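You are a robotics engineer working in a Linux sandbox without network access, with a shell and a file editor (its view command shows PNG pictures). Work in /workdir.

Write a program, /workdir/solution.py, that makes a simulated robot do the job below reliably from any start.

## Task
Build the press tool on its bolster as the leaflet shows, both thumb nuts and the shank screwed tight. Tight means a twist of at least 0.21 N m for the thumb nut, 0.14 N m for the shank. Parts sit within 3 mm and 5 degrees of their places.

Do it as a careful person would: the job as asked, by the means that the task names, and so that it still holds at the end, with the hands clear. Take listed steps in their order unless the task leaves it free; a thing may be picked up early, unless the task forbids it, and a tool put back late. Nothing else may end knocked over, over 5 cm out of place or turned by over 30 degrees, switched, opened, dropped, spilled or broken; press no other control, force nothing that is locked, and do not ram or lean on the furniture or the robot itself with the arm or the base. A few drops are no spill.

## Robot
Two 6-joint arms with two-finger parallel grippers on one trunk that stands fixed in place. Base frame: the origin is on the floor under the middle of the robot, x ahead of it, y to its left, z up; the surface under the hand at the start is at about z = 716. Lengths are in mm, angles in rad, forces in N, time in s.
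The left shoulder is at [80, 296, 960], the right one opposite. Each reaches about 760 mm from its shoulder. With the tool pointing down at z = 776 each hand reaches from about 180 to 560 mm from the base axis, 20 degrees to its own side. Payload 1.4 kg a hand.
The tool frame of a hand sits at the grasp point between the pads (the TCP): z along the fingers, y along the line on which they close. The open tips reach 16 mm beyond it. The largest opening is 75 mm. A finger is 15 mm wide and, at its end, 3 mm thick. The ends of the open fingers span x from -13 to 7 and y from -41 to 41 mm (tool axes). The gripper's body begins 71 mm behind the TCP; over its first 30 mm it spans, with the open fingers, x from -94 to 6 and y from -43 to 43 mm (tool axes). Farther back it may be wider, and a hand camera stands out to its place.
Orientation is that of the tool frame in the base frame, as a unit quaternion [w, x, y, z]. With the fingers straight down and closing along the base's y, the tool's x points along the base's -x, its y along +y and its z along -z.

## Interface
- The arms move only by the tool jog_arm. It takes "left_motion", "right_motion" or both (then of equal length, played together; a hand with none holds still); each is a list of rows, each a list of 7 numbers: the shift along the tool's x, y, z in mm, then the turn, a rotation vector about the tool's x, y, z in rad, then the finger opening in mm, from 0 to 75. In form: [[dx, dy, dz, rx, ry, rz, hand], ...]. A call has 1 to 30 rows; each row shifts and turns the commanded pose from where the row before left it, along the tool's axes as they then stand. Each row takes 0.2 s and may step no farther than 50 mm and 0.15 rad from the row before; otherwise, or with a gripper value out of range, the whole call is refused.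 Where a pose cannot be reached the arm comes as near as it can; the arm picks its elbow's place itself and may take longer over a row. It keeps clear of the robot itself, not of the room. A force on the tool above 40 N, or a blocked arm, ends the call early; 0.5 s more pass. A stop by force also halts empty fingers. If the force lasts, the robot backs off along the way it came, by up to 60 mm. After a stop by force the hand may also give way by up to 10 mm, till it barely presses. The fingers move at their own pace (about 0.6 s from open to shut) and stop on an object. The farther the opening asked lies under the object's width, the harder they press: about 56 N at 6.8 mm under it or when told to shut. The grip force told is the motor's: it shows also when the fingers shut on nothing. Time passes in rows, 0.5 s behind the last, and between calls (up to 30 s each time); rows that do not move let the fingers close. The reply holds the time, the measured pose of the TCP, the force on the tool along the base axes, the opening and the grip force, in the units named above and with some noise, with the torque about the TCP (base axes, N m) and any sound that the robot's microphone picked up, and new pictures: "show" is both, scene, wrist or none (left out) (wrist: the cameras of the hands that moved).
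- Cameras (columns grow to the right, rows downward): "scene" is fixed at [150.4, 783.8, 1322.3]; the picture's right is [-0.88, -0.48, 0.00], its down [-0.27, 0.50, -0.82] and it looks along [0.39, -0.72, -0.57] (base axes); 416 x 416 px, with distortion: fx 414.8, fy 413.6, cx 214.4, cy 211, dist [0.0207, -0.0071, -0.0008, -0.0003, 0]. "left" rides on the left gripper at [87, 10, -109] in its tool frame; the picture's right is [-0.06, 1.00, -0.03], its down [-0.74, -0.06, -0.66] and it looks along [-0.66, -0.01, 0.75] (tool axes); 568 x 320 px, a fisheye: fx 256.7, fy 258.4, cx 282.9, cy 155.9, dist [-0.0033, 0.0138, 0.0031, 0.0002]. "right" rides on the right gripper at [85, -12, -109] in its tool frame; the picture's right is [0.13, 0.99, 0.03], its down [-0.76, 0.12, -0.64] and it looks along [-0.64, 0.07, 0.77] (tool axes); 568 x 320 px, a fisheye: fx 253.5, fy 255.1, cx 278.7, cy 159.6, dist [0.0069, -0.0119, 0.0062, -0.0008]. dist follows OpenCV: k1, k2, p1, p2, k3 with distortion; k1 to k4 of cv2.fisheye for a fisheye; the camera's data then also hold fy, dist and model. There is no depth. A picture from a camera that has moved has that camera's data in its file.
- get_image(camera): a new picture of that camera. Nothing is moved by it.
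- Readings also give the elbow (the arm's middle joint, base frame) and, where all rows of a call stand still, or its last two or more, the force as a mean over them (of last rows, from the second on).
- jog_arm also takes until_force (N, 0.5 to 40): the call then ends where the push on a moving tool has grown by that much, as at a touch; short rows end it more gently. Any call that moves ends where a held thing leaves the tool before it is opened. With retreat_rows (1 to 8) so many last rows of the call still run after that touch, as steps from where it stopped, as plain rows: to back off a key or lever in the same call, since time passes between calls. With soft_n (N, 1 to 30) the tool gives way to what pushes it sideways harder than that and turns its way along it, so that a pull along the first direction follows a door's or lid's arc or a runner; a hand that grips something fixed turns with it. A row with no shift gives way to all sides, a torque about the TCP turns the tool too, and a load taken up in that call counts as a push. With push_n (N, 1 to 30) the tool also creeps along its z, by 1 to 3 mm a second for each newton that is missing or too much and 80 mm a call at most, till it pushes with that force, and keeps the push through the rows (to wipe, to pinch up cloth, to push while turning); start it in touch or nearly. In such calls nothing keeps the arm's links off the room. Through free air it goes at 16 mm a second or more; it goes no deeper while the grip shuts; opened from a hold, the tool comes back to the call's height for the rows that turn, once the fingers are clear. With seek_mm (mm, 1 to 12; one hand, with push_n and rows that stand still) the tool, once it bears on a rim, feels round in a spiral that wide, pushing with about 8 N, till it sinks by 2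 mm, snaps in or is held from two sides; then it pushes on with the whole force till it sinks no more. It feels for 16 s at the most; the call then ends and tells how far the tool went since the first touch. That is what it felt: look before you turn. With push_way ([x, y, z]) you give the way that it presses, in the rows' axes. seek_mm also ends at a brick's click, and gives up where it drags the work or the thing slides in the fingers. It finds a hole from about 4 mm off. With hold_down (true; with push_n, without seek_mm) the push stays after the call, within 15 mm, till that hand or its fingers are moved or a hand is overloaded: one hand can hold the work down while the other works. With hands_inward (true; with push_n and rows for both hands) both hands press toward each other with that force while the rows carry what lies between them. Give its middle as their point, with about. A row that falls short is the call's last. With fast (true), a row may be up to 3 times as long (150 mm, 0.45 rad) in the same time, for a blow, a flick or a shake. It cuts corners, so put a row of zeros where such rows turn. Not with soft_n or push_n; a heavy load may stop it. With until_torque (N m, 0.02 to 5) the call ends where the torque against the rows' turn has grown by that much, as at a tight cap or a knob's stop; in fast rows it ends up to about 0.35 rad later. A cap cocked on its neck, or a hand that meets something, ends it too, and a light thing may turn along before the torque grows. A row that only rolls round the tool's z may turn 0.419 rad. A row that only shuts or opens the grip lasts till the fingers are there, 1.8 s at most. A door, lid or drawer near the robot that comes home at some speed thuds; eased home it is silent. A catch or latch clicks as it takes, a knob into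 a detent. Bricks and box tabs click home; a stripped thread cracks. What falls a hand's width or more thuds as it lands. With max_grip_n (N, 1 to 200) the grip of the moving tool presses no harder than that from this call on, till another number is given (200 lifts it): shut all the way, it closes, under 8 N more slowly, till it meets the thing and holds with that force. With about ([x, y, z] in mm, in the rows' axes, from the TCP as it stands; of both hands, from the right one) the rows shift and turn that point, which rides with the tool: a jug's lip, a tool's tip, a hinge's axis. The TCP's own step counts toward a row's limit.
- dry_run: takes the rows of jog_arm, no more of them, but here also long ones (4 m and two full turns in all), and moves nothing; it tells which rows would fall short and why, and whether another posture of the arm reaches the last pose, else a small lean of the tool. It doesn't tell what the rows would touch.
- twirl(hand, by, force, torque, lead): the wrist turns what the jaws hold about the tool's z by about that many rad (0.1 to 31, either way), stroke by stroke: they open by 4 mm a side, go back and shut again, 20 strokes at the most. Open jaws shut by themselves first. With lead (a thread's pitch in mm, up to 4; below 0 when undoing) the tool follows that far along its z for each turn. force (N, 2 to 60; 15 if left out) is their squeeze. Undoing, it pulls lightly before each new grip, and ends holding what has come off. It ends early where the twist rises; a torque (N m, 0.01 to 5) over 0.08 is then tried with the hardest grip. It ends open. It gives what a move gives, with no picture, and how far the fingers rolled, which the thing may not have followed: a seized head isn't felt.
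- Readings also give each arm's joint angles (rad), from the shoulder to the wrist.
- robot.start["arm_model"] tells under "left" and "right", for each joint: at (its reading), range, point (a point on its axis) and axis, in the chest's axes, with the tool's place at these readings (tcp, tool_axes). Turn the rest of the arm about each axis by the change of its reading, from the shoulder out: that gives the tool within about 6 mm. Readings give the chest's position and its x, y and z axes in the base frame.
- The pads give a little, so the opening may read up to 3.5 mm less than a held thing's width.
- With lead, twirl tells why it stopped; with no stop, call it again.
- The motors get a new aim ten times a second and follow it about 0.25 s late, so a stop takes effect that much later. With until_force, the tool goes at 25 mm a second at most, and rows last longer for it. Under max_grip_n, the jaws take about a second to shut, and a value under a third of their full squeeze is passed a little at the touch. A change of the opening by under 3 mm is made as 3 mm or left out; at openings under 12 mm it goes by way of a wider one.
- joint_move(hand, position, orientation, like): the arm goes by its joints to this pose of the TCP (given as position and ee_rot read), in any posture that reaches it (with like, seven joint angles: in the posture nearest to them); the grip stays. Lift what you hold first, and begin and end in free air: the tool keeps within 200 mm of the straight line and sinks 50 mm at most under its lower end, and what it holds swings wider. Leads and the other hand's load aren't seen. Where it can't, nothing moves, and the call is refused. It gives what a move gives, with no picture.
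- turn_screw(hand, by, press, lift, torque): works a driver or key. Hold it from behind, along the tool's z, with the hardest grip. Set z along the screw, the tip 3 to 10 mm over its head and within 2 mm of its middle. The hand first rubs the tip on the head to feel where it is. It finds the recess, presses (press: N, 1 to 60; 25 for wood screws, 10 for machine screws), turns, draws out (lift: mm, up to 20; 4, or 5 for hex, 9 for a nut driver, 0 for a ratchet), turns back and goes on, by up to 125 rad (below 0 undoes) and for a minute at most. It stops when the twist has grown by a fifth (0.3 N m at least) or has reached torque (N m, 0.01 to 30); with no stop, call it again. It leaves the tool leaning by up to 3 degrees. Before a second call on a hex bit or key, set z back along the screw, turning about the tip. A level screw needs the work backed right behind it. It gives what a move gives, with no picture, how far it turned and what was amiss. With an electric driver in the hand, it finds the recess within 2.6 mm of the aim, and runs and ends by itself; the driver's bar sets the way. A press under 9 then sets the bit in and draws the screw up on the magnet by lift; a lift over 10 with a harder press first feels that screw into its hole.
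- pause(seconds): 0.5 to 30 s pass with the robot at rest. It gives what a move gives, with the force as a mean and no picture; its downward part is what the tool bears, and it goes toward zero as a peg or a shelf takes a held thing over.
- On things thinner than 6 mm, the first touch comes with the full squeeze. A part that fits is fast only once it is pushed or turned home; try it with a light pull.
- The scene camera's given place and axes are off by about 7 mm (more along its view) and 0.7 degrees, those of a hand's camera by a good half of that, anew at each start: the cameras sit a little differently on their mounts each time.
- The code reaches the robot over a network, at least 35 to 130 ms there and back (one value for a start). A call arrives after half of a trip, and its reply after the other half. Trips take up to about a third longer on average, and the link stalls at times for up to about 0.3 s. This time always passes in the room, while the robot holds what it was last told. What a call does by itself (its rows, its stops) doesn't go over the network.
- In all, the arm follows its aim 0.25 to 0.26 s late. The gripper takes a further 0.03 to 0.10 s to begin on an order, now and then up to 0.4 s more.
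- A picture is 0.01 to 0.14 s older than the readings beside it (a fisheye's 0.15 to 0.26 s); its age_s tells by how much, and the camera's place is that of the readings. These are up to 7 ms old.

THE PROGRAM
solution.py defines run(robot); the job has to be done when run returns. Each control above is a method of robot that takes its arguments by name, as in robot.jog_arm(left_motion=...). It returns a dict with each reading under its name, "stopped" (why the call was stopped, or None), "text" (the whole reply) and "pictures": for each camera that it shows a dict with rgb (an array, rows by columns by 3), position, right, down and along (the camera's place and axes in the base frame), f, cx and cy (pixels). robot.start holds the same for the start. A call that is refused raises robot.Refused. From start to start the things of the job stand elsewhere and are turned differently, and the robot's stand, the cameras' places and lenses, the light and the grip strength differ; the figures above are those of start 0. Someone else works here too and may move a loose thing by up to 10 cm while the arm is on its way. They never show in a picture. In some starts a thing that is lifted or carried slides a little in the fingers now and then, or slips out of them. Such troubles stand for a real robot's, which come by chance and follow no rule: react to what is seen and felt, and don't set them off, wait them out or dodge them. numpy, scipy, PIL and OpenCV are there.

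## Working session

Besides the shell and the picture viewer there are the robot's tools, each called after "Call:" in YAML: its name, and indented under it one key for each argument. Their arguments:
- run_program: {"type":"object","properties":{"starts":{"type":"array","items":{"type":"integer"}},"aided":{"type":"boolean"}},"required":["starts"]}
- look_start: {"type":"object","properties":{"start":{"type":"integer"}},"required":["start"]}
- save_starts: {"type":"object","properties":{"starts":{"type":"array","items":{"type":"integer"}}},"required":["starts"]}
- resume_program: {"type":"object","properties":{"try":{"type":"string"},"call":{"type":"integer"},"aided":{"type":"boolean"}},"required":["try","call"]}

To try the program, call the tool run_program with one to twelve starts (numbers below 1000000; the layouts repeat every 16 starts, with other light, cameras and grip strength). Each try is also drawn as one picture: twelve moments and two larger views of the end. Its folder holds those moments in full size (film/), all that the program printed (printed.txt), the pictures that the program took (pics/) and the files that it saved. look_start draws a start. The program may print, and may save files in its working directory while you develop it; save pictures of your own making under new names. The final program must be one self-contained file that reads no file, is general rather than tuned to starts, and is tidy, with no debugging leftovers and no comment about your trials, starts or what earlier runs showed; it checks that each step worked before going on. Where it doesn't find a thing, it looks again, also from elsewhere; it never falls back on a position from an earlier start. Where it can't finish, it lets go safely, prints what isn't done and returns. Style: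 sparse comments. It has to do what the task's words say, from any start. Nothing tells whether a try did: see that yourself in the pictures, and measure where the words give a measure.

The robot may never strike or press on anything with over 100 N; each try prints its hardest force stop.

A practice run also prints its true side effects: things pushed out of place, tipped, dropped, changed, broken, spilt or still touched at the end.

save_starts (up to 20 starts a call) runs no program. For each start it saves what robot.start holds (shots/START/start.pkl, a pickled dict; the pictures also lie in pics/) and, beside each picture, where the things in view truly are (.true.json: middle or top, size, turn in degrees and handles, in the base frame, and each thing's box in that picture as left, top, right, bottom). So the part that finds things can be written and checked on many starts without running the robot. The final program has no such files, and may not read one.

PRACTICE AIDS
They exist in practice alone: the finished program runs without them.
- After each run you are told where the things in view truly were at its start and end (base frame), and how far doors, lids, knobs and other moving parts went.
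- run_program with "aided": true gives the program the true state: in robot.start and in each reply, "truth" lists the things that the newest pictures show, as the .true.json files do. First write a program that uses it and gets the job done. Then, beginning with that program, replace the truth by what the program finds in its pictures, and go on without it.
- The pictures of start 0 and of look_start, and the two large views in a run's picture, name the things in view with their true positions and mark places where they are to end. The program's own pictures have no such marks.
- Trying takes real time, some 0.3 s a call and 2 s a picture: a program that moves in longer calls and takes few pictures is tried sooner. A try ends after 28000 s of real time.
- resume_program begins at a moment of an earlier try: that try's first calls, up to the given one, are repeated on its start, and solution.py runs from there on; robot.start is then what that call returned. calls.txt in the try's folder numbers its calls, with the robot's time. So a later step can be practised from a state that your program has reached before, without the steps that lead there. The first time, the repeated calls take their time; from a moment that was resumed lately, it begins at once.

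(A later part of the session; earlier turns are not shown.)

```bash
cd /workdir && ls && wc -l src/* && cat build.py
```

```text
build.py
exp
lg
pics
rng.sh
runs
shots
sm
solution.py
sq
src
src_010
src_030
src_031
src_034
src_035
src_038
src_039
src_040
src_042
src_m0
start0
truths.txt
   126 src/a_geom.py
   190 src/b_view.py
   190 src/c_model.py
   178 src/d_calib.py
   225 src/e_parts.py
   266 src/f_bench.py
   201 src/g_arm.py
   356 src/h_plan.py
   395 src/i_hand.py
   119 src/j_screw.py
   257 src/k_job.py
   105 src/z_dev.py
  2608 total
"""build.py [final | experiment.py [state.pkl]]"""
import sys, glob, re, base64, zlib
text = ''.join(open(f).read() for f in sorted(glob.glob('/workdir/src/[a-y]_*.py')))
if sys.argv[1:] == ['final']:
    text = re.sub(r'(?m)^ *(note|dump)\(.*\n', '', text).rstrip() + '\n'
    text = re.sub(r'DEV\.\w+ = ', '', text)
    assert 'DEV' not in text
else:
    text += '\n\n' + open('/workdir/src/z_dev.py').read()
    if len(sys.argv) > 2:
        text += f"\nSTATE = zlib.decompress(base64.b64decode({base64.b64encode(zlib.compress(open(sys.argv[2], 'rb').read()))!r}))\n"
        text += f"DEV.calls = {int(sys.argv[2].split('/')[-1][:4])}\n"
    if len(sys.argv) > 1:
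        text += '\n' + open(sys.argv[1]).read()
compile(text, 'solution.py', 'exec')
open('/workdir/solution.py', 'w').write(text)
print(len(text.splitlines()), 'lines', len(text), 'bytes')
```

```bash
cd /workdir && export OMP_NUM_THREADS=1 && python build.py final && python exp/lint.py; awk 'length>120' solution.py | wc -l; cp -r src src_043; python build.py && cat src/z_dev.py
```

```text
2457 lines 126252 bytes
find_leaflet 1015 {'self'}
survey_poses 2254 {'self'}
attrs set()
globals set()
methods ['fit']
undefined set()
0
2610 lines 134034 bytes
# ---------------------------------------------------------------- development only
import pickle, sys, types, io, base64, zlib, time, traceback
np.set_printoptions(precision=1, suppress=True, linewidth=200)
DEV = types.SimpleNamespace(calls=0, time=0.0, log=None, replies=[], pics=0, cap=10000, began=time.time())


def note(*a):
    if DEV.log is None:
        DEV.log = open('log.txt', 'w')
    print(f'[{DEV.calls} {DEV.time:.0f}]', *(f'{x:.2f}' if isinstance(x, (float, np.floating)) else x for x in a), file=DEV.log, flush=True)


class Spy:
    def __init__(self, robot):
        self._r, self.start, self.Refused = robot, robot.start, robot.Refused

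    def __getattr__(self, name):
        def call(**k):
            if time.time() - DEV.began > DEV.cap:
                raise RuntimeError('wall cap')
            DEV.calls += 1
            o = getattr(self._r, name)(**k)
            DEV.time = o.get('time', DEV.time)
            DEV.last = o if 'left_position' in o else DEV.last
            DEV.replies.append((DEV.calls, name, k, {a: b for a, b in o.items() if a != 'pictures'}))
            odd = [l for l in o['text'].splitlines() if not l.startswith(('time:', 'left_', 'right_', 'chest', 'left joints allow', 'right joints allow', 'stops so far'))]
            if name != 'get_image' and (odd or o.get('stopped')):
                note('!!', name, o.get('stopped'), odd)
            return o
        return call


class Dumper(pickle.Pickler):
    def persistent_id(self, obj):
        if isinstance(obj, Spy):
            return 'robot'
        if isinstance(obj, type) and globals().get(obj.__name__) is obj and obj.__module__ == Solid.__module__:
            return obj.__name__

    def reducer_override(self, obj):
        if isinstance(obj, View):
            d = {k: v for k, v in obj.__dict__.items() if k not in ('open_pixels', 'colours', 'grain', 'rgb')}
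            white = obj.arm.white if hasattr(obj, 'arm') else 1
            d['_png'] = cv2.imencode('.png', (obj.rgb * white).round().clip(0, 255).astype(np.uint8))[1].tobytes(), white
            return object.__new__, (type(obj),), d
        return NotImplemented


def _view_state(self, d):
    png, white = d.pop('_png', (None, None))
    self.__dict__.update(d)
    if png is not None:
        self.rgb = (cv2.imdecode(np.frombuffer(png, np.uint8), 1) / white).astype(np.float32)


View.__setstate__ = _view_state


def dump(name, obj):
    with open(f'{DEV.calls:04d}_{name.replace(" ", "_")}.pkl', 'wb') as f:
        Dumper(f, 4).dump(obj)


def undump(data, robot=None):
    u = pickle.Unpickler(io.BytesIO(data))
    u.persistent_load = lambda k: robot if k == 'robot' else globals()[k]
    return u.load()


def felt(arm):
    return np.array(DEV.last[arm.side + '_ft_force']), np.array(DEV.last[arm.side + '_torque']) * 1e3


final_run = globals().get('run')


def run(robot):
    robot, t = Spy(robot), time.time()
    DEV.last, DEV.began = robot.start, t
    try:
        (globals().get('experiment') or final_run)(robot)
    except Exception:
        note(traceback.format_exc())
        print("EXC", traceback.format_exc().splitlines()[-1])
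    finally:
        note('END wall', time.time() - t)
        pickle.dump(DEV.replies, open('replies.pkl', 'wb'))


def true_of(arm, part):
    if not getattr(DEV, 'aided', 0):
        return ''
    things = arm.robot.get_image(camera=arm.side).get('truth', [])
    things = things if isinstance(things, list) else sum(things.values(), [])
    return [(t['centre'], t['yaw'], t['tilt']) for t in things if part.name in str(t.get('name', t))]


def _arm_state(self, d):
    self.__dict__.update(d)
    if len(self.error) == 8:
        self.error = np.vstack([self.error, np.zeros(6)])
        self.error_cov = np.pad(self.error_cov, (0, 6)) + 1e-12 * np.eye(54)


ArmModel.__setstate__ = _arm_state
```

Call:
run_program:
  starts: [320,321,322,324,326,328,330,332,333,335]

```text
start 320: the program ran to its end; ended at 2428 s after 1641 calls; force stops 0; side effects: none; picture: runs/043_start320/film.png
truly, at the start (base frame, mm): guide pillar middle [561.0, 391.0, 766.0], turned -12.0 degrees; long dowel middle [549.0, 296.0, 747.0], turned 9.0 degrees; brass spacer middle [502.0, 198.0, 721.0], turned 85.0 degrees; pillar spring middle [385.0, 346.0, 737.0], turned 147.0 degrees; bronze guide bush middle [458.0, 400.0, 727.0], turned 145.0 degrees; guide pillar middle [555.0, 344.0, 766.0], turned 171.0 degrees; long dowel middle [544.0, 248.0, 747.0], turned 20.0 degrees; brass spacer middle [310.0, 27.0, 721.0], turned 138.0 degrees; pillar spring middle [711.0, 332.0, 737.0], turned -89.0 degrees; bronze guide bush middle [360.0, 144.0, 727.0], turned 112.0 degrees; die plate middle [333.0, -245.0, 723.0], turned -152.0 degrees; stripper plate middle [581.0, 2.0, 721.0], turned 153.0 degrees; punch plate middle [585.0, -277.0, 738.0], turned 27.0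 degrees; thin punch middle [395.0, -62.0, 738.0], turned -150.0 degrees; thick punch middle [430.0, 337.0, 738.0], turned 84.0 degrees; thin punch middle [647.0, 344.0, 738.0], turned -115.0 degrees
truly, at the end (base frame, mm): guide pillar middle [476.0, 119.0, 766.0], turned 149.0 degrees; pillar spring middle [454.0, -5.0, 757.0], turned 33.0 degrees; bronze guide bush middle [477.0, 119.0, 789.0], turned -147.0 degrees; guide pillar middle [454.0, -5.0, 766.0], turned 125.0 degrees; pillar spring middle [475.0, 119.0, 757.0], turned 172.0 degrees; bronze guide bush middle [453.0, -5.0, 789.0], turned 103.0 degrees; die plate middle [465.0, 57.0, 743.0], turned -99.0 degrees; stripper plate middle [465.0, 57.0, 764.0], turned 81.0 degrees; punch plate middle [465.0, 57.0, 805.0], turned 79.0 degrees; head plate middle [465.0, 58.0, 811.0], turned 79.0 degrees; thumb nut middle [472.0, 92.0, 824.0], turned -91.0 degrees; thumb nut middle [458.0, 23.0, 824.0], turned -106.0 degrees; shank middle [465.0, 58.0, 832.0], turned -76.0 degrees; pin stand middle [527.0, 323.0, 727.0], turned -97.0 degrees
Trying again: the die plate is not where it was.
Trying again: the punch plate does not go in.
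The press tool is built and screwed tight.

start 321: the program ran to its end; ended at 2885 s after 1879 calls; force stops 0; side effects: none; picture: runs/043_start321/film.png
truly, at the start (base frame, mm): guide pillar middle [437.0, 401.0, 777.0], turned -110.0 degrees; long dowel middle [452.0, 301.0, 756.0], turned -36.0 degrees; brass spacer middle [346.0, 457.0, 729.0], turned 178.0 degrees; pillar spring middle [460.0, 102.0, 745.0], turned -177.0 degrees; bronze guide bush middle [178.0, 532.0, 736.0], turned -171.0 degrees; guide pillar middle [445.0, 351.0, 777.0], turned 96.0 degrees; long dowel middle [459.0, 251.0, 756.0], turned 140.0 degrees; brass spacer middle [251.0, 40.0, 729.0], turned -151.0 degrees; pillar spring middle [536.0, 470.0, 745.0], turned -113.0 degrees; bronze guide bush middle [263.0, 267.0, 736.0], turned 142.0 degrees; die plate middle [608.0, -226.0, 731.0], turned 29.0 degrees; stripper plate middle [295.0, -287.0, 729.0], turned 137.0 degrees; punch plate middle [421.0, -216.0, 747.0], turned -76.0 degrees; thin punch middle [539.0, 50.0, 747.0], turned 48.0 degrees; thick punch middle [500.0, 213.0, 747.0], turned -43.0 degrees; thin punch middle [512.0, 19.0, 747.0], turned -95.0 degrees
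truly, at the end (base frame, mm): guide pillar middle [372.0, 93.0, 777.0], turned -173.0 degrees; pillar spring middle [435.0, -23.0, 767.0], turned 151.0 degrees; bronze guide bush middle [373.0, 94.0, 800.0], turned 98.0 degrees; guide pillar middle [434.0, -23.0, 777.0], turned 165.0 degrees; pillar spring middle [371.0, 93.0, 767.0], turned 170.0 degrees; die plate middle [403.0, 35.0, 752.0], turned 120.0 degrees; stripper plate middle [403.0, 35.0, 774.0], turned 120.0 degrees; punch plate middle [403.0, 35.0, 817.0], turned -63.0 degrees; head plate middle [403.0, 35.0, 823.0], turned 116.0 degrees; thumb nut middle [386.0, 68.0, 836.0], turned -127.0 degrees; thumb nut middle [420.0, 2.0, 837.0], turned 9.0 degrees; shank middle [403.0, 35.0, 846.0], turned -13.0 degrees; pin stand middle [421.0, 322.0, 736.0], turned -82.0 degrees
Trying again: the right arm was stopped: stopped in row 5 (right hand): the held thing left the tool; the commanded pose is now the measured one.
Trying again: the punch plate does not go in.
Trying again: the thin punch jams.
Trying again: the thin punch jams.
The press tool is built and screwed tight.

start 322: the program ran to its end; ended at 2382 s after 1585 calls; force stops 0; side effects: none; picture: runs/043_start322/film.png
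truly, at the start (base frame, mm): guide pillar middle [607.0, 237.0, 779.0], turned -81.0 degrees; long dowel middle [624.0, 138.0, 759.0], turned -122.0 degrees; brass spacer middle [656.0, 32.0, 732.0], turned 73.0 degrees; pillar spring middle [785.0, 249.0, 748.0], turned -27.0 degrees; bronze guide bush middle [389.0, 130.0, 738.0], turned -163.0 degrees; guide pillar middle [615.0, 188.0, 779.0], turned 110.0 degrees; long dowel middle [633.0, 88.0, 759.0], turned 67.0 degrees; brass spacer middle [726.0, 150.0, 732.0], turned -97.0 degrees; pillar spring middle [515.0, 275.0, 748.0], turned 73.0 degrees; bronze guide bush middle [427.0, 295.0, 738.0], turned -71.0 degrees; die plate middle [384.0, 29.0, 733.0], turned -88.0 degrees; stripper plate middle [388.0, -497.0, 732.0], turned 174.0 degrees; punch plate middle [560.0, -398.0, 750.0], turned 135.0 degrees; thin punch middle [534.0, 346.0, 750.0], turned 41.0 degrees; thick punch middle [569.0, -268.0, 750.0], turned 59.0 degrees; thin punch middle [455.0, 78.0, 750.0], turned -87.0 degrees
truly, at the end (base frame, mm): guide pillar middle [616.0, -162.0, 779.0], turned -127.0 degrees; pillar spring middle [615.0, -162.0, 769.0], turned -64.0 degrees; bronze guide bush middle [616.0, -162.0, 802.0], turned 164.0 degrees; guide pillar middle [544.0, -51.0, 779.0], turned 31.0 degrees; long dowel middle [600.0, -137.0, 759.0], turned 76.0 degrees; brass spacer middle [559.0, -75.0, 766.0], turned -156.0 degrees; pillar spring middle [544.0, -52.0, 769.0], turned 31.0 degrees; bronze guide bush middle [544.0, -51.0, 802.0], turned -115.0 degrees; die plate middle [579.0, -106.0, 755.0], turned -57.0 degrees; stripper plate middle [580.0, -106.0, 776.0], turned 123.0 degrees; punch plate middle [581.0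, -107.0, 820.0], turned -57.0 degrees; thin punch middle [570.0, -91.0, 797.0], turned -77.0 degrees; thick punch middle [581.0, -107.0, 797.0], turned 19.0 degrees; thin punch middle [591.0, -122.0, 797.0], turned -166.0 degrees; head plate middle [591.0, 158.0, 756.0], turned -13.0 degrees; thumb nut middle [408.0, 219.0, 734.0], turned 149.0 degrees
Trying again: the left arm was stopped: stopped in row 7 (left hand): the held thing left the tool; the commanded pose is now the measured one.
Stopped: a head plate is nowhere to be seen. Not done: fit head plate, fit thumb nut, tighten thumb nut, fit shank, tighten shank.

start 324: the program ran to its end; ended at 2646 s after 1796 calls; force stops 0; side effects: none; picture: runs/043_start324/film.png
truly, at the start (base frame, mm): guide pillar middle [507.0, 326.0, 781.0], turned 103.0 degrees; long dowel middle [531.0, 230.0, 761.0], turned -5.0 degrees; brass spacer middle [306.0, 307.0, 734.0], turned 15.0 degrees; pillar spring middle [395.0, 218.0, 750.0], turned 110.0 degrees; bronze guide bush middle [614.0, 245.0, 741.0], turned -174.0 degrees; guide pillar middle [519.0, 278.0, 781.0], turned -12.0 degrees; long dowel middle [543.0, 181.0, 761.0], turned -149.0 degrees; brass spacer middle [327.0, 137.0, 734.0], turned -74.0 degrees; pillar spring middle [498.0, 416.0, 750.0], turned -62.0 degrees; bronze guide bush middle [493.0, 481.0, 741.0], turned 152.0 degrees; die plate middle [360.0, -355.0, 736.0], turned 52.0 degrees; stripper plate middle [353.0, -45.0, 734.0], turned 78.0 degrees; punch plate middle [550.0, -315.0, 752.0], turned 91.0 degrees; thin punch middle [389.0, 151.0, 752.0], turned 168.0 degrees; thick punch middle [600.0, 31.0, 752.0], turned 157.0 degrees; thin punch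 middle [359.0, 434.0, 752.0], turned -21.0 degrees
truly, at the end (base frame, mm): guide pillar middle [469.0, 15.0, 781.0], turned 76.0 degrees; pillar spring middle [469.0, 15.0, 771.0], turned -134.0 degrees; bronze guide bush middle [469.0, 16.0, 804.0], turned 122.0 degrees; die plate middle [501.0, -41.0, 757.0], turned -59.0 degrees; stripper plate middle [501.0, -40.0, 778.0], turned -60.0 degrees; punch plate middle [501.0, -41.0, 821.0], turned -61.0 degrees; head plate middle [500.0, -40.0, 826.0], turned 119.0 degrees; thumb nut middle [484.0, -9.0, 840.0], turned -35.0 degrees; thumb nut middle [518.0, -72.0, 840.0], turned -12.0 degrees; shank middle [500.0, -40.0, 848.0], turned 30.0 degrees; pin stand middle [499.0, 247.0, 741.0], turned -76.0 degrees
Trying again: the head plate does not go in.
The press tool is built and screwed tight.

start 326: the program ran to its end; ended at 2660 s after 1769 calls; force stops 0; side effects: none; picture: runs/043_start326/film.png
truly, at the start (base frame, mm): guide pillar middle [519.0, 447.0, 773.0], turned -132.0 degrees; long dowel middle [498.0, 345.0, 752.0], turned -138.0 degrees; brass spacer middle [332.0, 108.0, 724.0], turned 53.0 degrees; pillar spring middle [679.0, 373.0, 741.0], turned 130.0 degrees; bronze guide bush middle [315.0, 353.0, 731.0], turned -144.0 degrees; guide pillar middle [508.0, 396.0, 773.0], turned 174.0 degrees; long dowel middle [488.0, 294.0, 752.0], turned 57.0 degrees; brass spacer middle [649.0, 193.0, 724.0], turned -9.0 degrees; pillar spring middle [382.0, 204.0, 741.0], turned -80.0 degrees; bronze guide bush middle [412.0, 490.0, 731.0], turned 101.0 degrees; die plate middle [426.0, -260.0, 726.0], turned 37.0 degrees; stripper plate middle [549.0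, -133.0, 724.0], turned 108.0 degrees; punch plate middle [640.0, -286.0, 743.0], turned -162.0 degrees; thin punch middle [429.0, 160.0, 743.0], turned 70.0 degrees; thick punch middle [470.0, 171.0, 743.0], turned -135.0 degrees; thin punch middle [595.0, -3.0, 743.0], turned -89.0 degrees
truly, at the end (base frame, mm): guide pillar middle [496.0, 110.0, 773.0], turned -177.0 degrees; pillar spring middle [496.0, 110.0, 763.0], turned 39.0 degrees; bronze guide bush middle [501.0, -25.0, 797.0], turned 126.0 degrees; guide pillar middle [502.0, -25.0, 773.0], turned -19.0 degrees; pillar spring middle [502.0, -26.0, 763.0], turned -87.0 degrees; bronze guide bush middle [497.0, 111.0, 797.0], turned 116.0 degrees; die plate middle [499.0, 43.0, 748.0], turned -86.0 degrees; stripper plate middle [499.0, 42.0, 770.0], turned 93.0 degrees; punch plate middle [499.0, 43.0, 815.0], turned -89.0 degrees; head plate middle [499.0, 44.0, 821.0], turned -89.0 degrees; thumb nut middle [498.0, 81.0, 834.0], turned 140.0 degrees; thumb nut middle [500.0, 5.0, 835.0], turned 10.0 degrees; shank middle [499.0, 44.0, 844.0], turned -90.0 degrees; pin stand middle [476.0, 376.0, 731.0], turned -101.0 degrees
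Trying again: the bolster is not where it was.
The press tool is built and screwed tight.

start 328: the program ran to its end; ended at 2120 s after 1370 calls; force stops 0; side effects: none; picture: runs/043_start328/film.png
truly, at the start (base frame, mm): guide pillar middle [520.0, 477.0, 774.0], turned 55.0 degrees; long dowel middle [553.0, 382.0, 753.0], turned 124.0 degrees; brass spacer middle [419.0, 247.0, 726.0], turned 8.0 degrees; pillar spring middle [320.0, 302.0, 742.0], turned -35.0 degrees; bronze guide bush middle [477.0, 587.0, 733.0], turned 17.0 degrees; guide pillar middle [537.0, 430.0, 774.0], turned -20.0 degrees; long dowel middle [570.0, 334.0, 753.0], turned -113.0 degrees; brass spacer middle [327.0, 175.0, 726.0], turned 101.0 degrees; pillar spring middle [360.0, 601.0, 742.0], turned 154.0 degrees; bronze guide bush middle [635.0, 271.0, 733.0], turned -80.0 degrees; die plate middle [416.0, -24.0, 728.0], turned 25.0 degrees; stripper plate middle [369.0, 89.0, 726.0], turned 94.0 degrees; punch plate middle [526.0, -211.0, 744.0], turned -147.0 degrees; thin punch middle [628.0, 193.0, 744.0], turned -129.0 degrees; thick punch middle [372.0, 467.0, 744.0], turned -41.0 degrees; thin punch middle [596.0, 261.0, 744.0], turned -112.0 degrees
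truly, at the end (base frame, mm): guide pillar middle [547.0, 200.0, 774.0], turned 17.0 degrees; pillar spring middle [506.0, 74.0, 764.0], turned -171.0 degrees; bronze guide bush middle [548.0, 199.0, 797.0], turned -29.0 degrees; guide pillar middle [505.0, 74.0, 774.0], turned -73.0 degrees; pillar spring middle [547.0, 200.0, 764.0], turned 46.0 degrees; bronze guide bush middle [504.0, 74.0, 797.0], turned -99.0 degrees; die plate middle [526.0, 138.0, 749.0], turned -107.0 degrees; stripper plate middle [526.0, 137.0, 771.0], turned -108.0 degrees; punch plate middle [526.0, 137.0, 814.0], turned 70.0 degrees; head plate middle [526.0, 138.0, 820.0], turned 71.0 degrees; thumb nut middle [514.0, 102.0, 834.0], turned 98.0 degrees; thumb nut middle [539.0, 172.0, 834.0], turned 129.0 degrees; shank middle [526.0, 138.0, 843.0], turned -79.0 degrees; pin stand middle [519.0, 397.0, 733.0], turned -71.0 degrees
The press tool is built and screwed tight.

start 330: the program ran to its end; ended at 2067 s after 1354 calls; force stops 0; side effects: none; picture: runs/043_start330/film.png
truly, at the start (base frame, mm): guide pillar middle [482.0, 281.0, 778.0], turned -164.0 degrees; long dowel middle [470.0, 181.0, 758.0], turned 148.0 degrees; brass spacer middle [353.0, -112.0, 731.0], turned -93.0 degrees; pillar spring middle [539.0, 4.0, 747.0], turned 113.0 degrees; bronze guide bush middle [335.0, 273.0, 738.0], turned 80.0 degrees; guide pillar middle [476.0, 231.0, 778.0], turned 130.0 degrees; long dowel middle [464.0, 131.0, 758.0], turned 45.0 degrees; brass spacer middle [424.0, 63.0, 731.0], turned 66.0 degrees; pillar spring middle [597.0, 137.0, 747.0], turned 93.0 degrees; bronze guide bush middle [338.0, 38.0, 738.0], turned -12.0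 degrees; die plate middle [404.0, -428.0, 733.0], turned 46.0 degrees; stripper plate middle [411.0, -287.0, 731.0], turned -96.0 degrees; punch plate middle [493.0, -285.0, 749.0], turned 79.0 degrees; thin punch middle [546.0, 54.0, 749.0], turned 177.0 degrees; thick punch middle [530.0, 113.0, 749.0], turned 117.0 degrees; thin punch middle [283.0, -123.0, 749.0], turned 2.0 degrees
truly, at the end (base frame, mm): guide pillar middle [445.0, -2.0, 779.0], turned 159.0 degrees; pillar spring middle [494.0, -125.0, 769.0], turned 160.0 degrees; bronze guide bush middle [446.0, -2.0, 802.0], turned 38.0 degrees; guide pillar middle [493.0, -125.0, 779.0], turned 135.0 degrees; brass spacer middle [455.0, -30.0, 766.0], turned -151.0 degrees; pillar spring middle [445.0, -3.0, 769.0], turned 38.0 degrees; die plate middle [470.0, -64.0, 754.0], turned -67.0 degrees; stripper plate middle [469.0, -64.0, 775.0], turned 112.0 degrees; punch plate middle [469.0, -64.0, 819.0], turned -70.0 degrees; head plate middle [469.0, -64.0, 825.0], turned -70.0 degrees; thumb nut middle [482.0, -98.0, 838.0], turned -146.0 degrees; thumb nut middle [456.0, -29.0, 838.0], turned -30.0 degrees; shank middle [469.0, -64.0, 847.0], turned 99.0 degrees; pin stand middle [446.0, 209.0, 738.0], turned -97.0 degrees
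Trying again: the thumb nut is not where it was.
The press tool is built and screwed tight.

start 332: the program ran to its end; ended at 2413 s after 1704 calls; force stops 0; side effects: none; picture: runs/043_start332/film.png
truly, at the start (base frame, mm): guide pillar middle [576.0, 404.0, 778.0], turned -110.0 degrees; long dowel middle [557.0, 305.0, 758.0], turned -58.0 degrees; brass spacer middle [665.0, 455.0, 731.0], turned -174.0 degrees; pillar spring middle [476.0, 515.0, 747.0], turned 59.0 degrees; bronze guide bush middle [526.0, 184.0, 738.0], turned -83.0 degrees; guide pillar middle [567.0, 355.0, 778.0], turned -68.0 degrees; long dowel middle [547.0, 256.0, 758.0], turned 170.0 degrees; brass spacer middle [408.0, 285.0, 731.0], turned -89.0 degrees; pillar spring middle [407.0, 21.0, 747.0], turned 176.0 degrees; bronze guide bush middle [454.0, 325.0, 738.0], turned -150.0 degrees; die plate middle [427.0, -378.0, 733.0], turned 107.0 degrees; stripper plate middle [388.0, -134.0, 731.0], turned 38.0 degrees; punch plate middle [589.0, -190.0, 749.0], turned -133.0 degrees; thin punch middle [415.0, 134.0, 749.0], turned -87.0 degrees; thick punch middle [422.0, 470.0, 749.0], turned -72.0 degrees; thin punch middle [688.0, 333.0, 749.0], turned 101.0 degrees
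truly, at the end (base frame, mm): guide pillar middle [490.0, 80.0, 778.0], turned -152.0 degrees; pillar spring middle [490.0, 80.0, 768.0], turned 27.0 degrees; bronze guide bush middle [553.0, -35.0, 801.0], turned -96.0 degrees; guide pillar middle [554.0, -35.0, 778.0], turned -73.0 degrees; bronze guide bush middle [491.0, 81.0, 801.0], turned -62.0 degrees; die plate middle [521.0, 23.0, 754.0], turned 120.0 degrees; stripper plate middle [522.0, 23.0, 775.0], turned 120.0 degrees; punch plate middle [521.0, 22.0, 819.0], turned -62.0 degrees; head plate middle [521.0, 23.0, 824.0], turned 119.0 degrees; thumb nut middle [504.0, 55.0, 838.0], turned 122.0 degrees; thumb nut middle [539.0, -10.0, 838.0], turned 52.0 degrees; shank middle [521.0, 23.0, 854.0], turned 88.0 degrees; pin stand middle [535.0, 336.0, 738.0], turned -101.0 degrees
Trying again: the head plate is not where it was.
Trying again: the left arm cannot reach that far.
Trying again: the left arm cannot reach that far.
Trying again: the left arm cannot reach that far.
Trying again: the left arm cannot reach that far.
Trying again: the left arm cannot reach that far.
Trying again: the left arm cannot reach that far.
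Trying again: the left arm cannot reach that far.
Trying again: the left arm cannot reach that far.
Trying again: the left arm cannot reach that far.
Trying again: the left arm cannot reach that far.
Trying again: the left arm cannot reach that far.
Trying again: the left arm cannot reach that far.
Trying again: the left arm cannot reach that far.
Stopped: too many tries came to nothing. Not done: fit shank, tighten shank.

start 333: the program ran to its end; ended at 2659 s after 1733 calls; force stops 0; side effects: none; picture: runs/043_start333/film.png
truly, at the start (base frame, mm): guide pillar middle [517.0, 265.0, 777.0], turned 30.0 degrees; long dowel middle [516.0, 163.0, 757.0], turned -60.0 degrees; brass spacer middle [515.0, 400.0, 729.0], turned -10.0 degrees; pillar spring middle [365.0, 188.0, 746.0], turned 94.0 degrees; bronze guide bush middle [323.0, 12.0, 736.0], turned -129.0 degrees; guide pillar middle [516.0, 214.0, 777.0], turned 147.0 degrees; long dowel middle [516.0, 112.0, 757.0], turned 117.0 degrees; brass spacer middle [442.0, 58.0, 729.0], turned 160.0 degrees; pillar spring middle [531.0, 53.0, 746.0], turned -81.0 degrees; bronze guide bush middle [312.0, 266.0, 736.0], turned -30.0 degrees; die plate middle [632.0, -258.0, 731.0], turned -101.0 degrees; stripper plate middle [427.0, -279.0, 729.0], turned -77.0 degrees; punch plate middle [520.0, -269.0, 748.0], turned 100.0 degrees; thin punch middle [574.0, -107.0, 748.0], turned -147.0 degrees; thick punch middle [343.0, 346.0, 748.0], turned -36.0 degrees; thin punch middle [395.0, 156.0, 748.0], turned -149.0 degrees
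truly, at the end (base frame, mm): guide pillar middle [456.0, -1.0, 778.0], turned 2.0 degrees; pillar spring middle [456.0, -2.0, 768.0], turned 47.0 degrees; bronze guide bush middle [456.0, -134.0, 801.0], turned -169.0 degrees; guide pillar middle [456.0, -135.0, 778.0], turned 124.0 degrees; brass spacer middle [456.0, -106.0, 765.0], turned 131.0 degrees; pillar spring middle [457.0, -135.0, 768.0], turned -55.0 degrees; bronze guide bush middle [457.0, -1.0, 801.0], turned -178.0 degrees; die plate middle [456.0, -69.0, 753.0], turned -89.0 degrees; stripper plate middle [456.0, -68.0, 774.0], turned 90.0 degrees; punch plate middle [456.0, -68.0, 819.0], turned -91.0 degrees; head plate middle [456.0, -67.0, 824.0], turned -92.0 degrees; thumb nut middle [456.0, -105.0, 839.0], turned 79.0 degrees; thumb nut middle [457.0, -31.0, 838.0], turned 147.0 degrees; shank middle [456.0, -67.0, 847.0], turned -153.0 degrees
Trying again: the thin punch jams.
Trying again: the thin punch jams.
The press tool is built and screwed tight.

start 335: the program ran to its end; ended at 2045 s after 1391 calls; force stops 0; side effects: none; picture: runs/043_start335/film.png
truly, at the start (base frame, mm): guide pillar middle [439.0, 413.0, 764.0], turned -127.0 degrees; long dowel middle [434.0, 314.0, 745.0], turned -81.0 degrees; brass spacer middle [546.0, 321.0, 718.0], turned -140.0 degrees; pillar spring middle [339.0, 595.0, 734.0], turned -68.0 degrees; bronze guide bush middle [205.0, 583.0, 725.0], turned -14.0 degrees; guide pillar middle [436.0, 363.0, 764.0], turned -42.0 degrees; long dowel middle [432.0, 264.0, 745.0], turned 31.0 degrees; brass spacer middle [273.0, -22.0, 718.0], turned -116.0 degrees; pillar spring middle [257.0, 388.0, 734.0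], turned -72.0 degrees; bronze guide bush middle [200.0, 394.0, 725.0], turned -133.0 degrees; die plate middle [260.0, 77.0, 720.0], turned 129.0 degrees; stripper plate middle [361.0, -137.0, 718.0], turned -8.0 degrees; punch plate middle [501.0, -177.0, 736.0], turned 54.0 degrees; thin punch middle [249.0, 199.0, 736.0], turned -171.0 degrees; thick punch middle [185.0, 283.0, 736.0], turned -44.0 degrees; thin punch middle [469.0, 577.0, 736.0], turned 125.0 degrees
truly, at the end (base frame, mm): guide pillar middle [412.0, 173.0, 765.0], turned -160.0 degrees; pillar spring middle [412.0, 173.0, 755.0], turned -154.0 degrees; bronze guide bush middle [413.0, 174.0, 787.0], turned -83.0 degrees; guide pillar middle [456.0, 51.0, 765.0], turned 9.0 degrees; pillar spring middle [456.0, 51.0, 755.0], turned 159.0 degrees; bronze guide bush middle [455.0, 51.0, 787.0], turned -127.0 degrees; die plate middle [434.0, 112.0, 741.0], turned 111.0 degrees; stripper plate middle [434.0, 112.0, 762.0], turned -70.0 degrees; punch plate middle [434.0, 113.0, 805.0], turned 108.0 degrees; head plate middle [434.0, 112.0, 810.0], turned 109.0 degrees; thumb nut middle [445.0, 78.0, 824.0], turned -174.0 degrees; thumb nut middle [422.0, 147.0, 823.0], turned 67.0 degrees; shank middle [434.0, 113.0, 832.0], turned 164.0 degrees; pin stand middle [408.0, 340.0, 725.0], turned -93.0 degrees
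The press tool is built and screwed tight.
```

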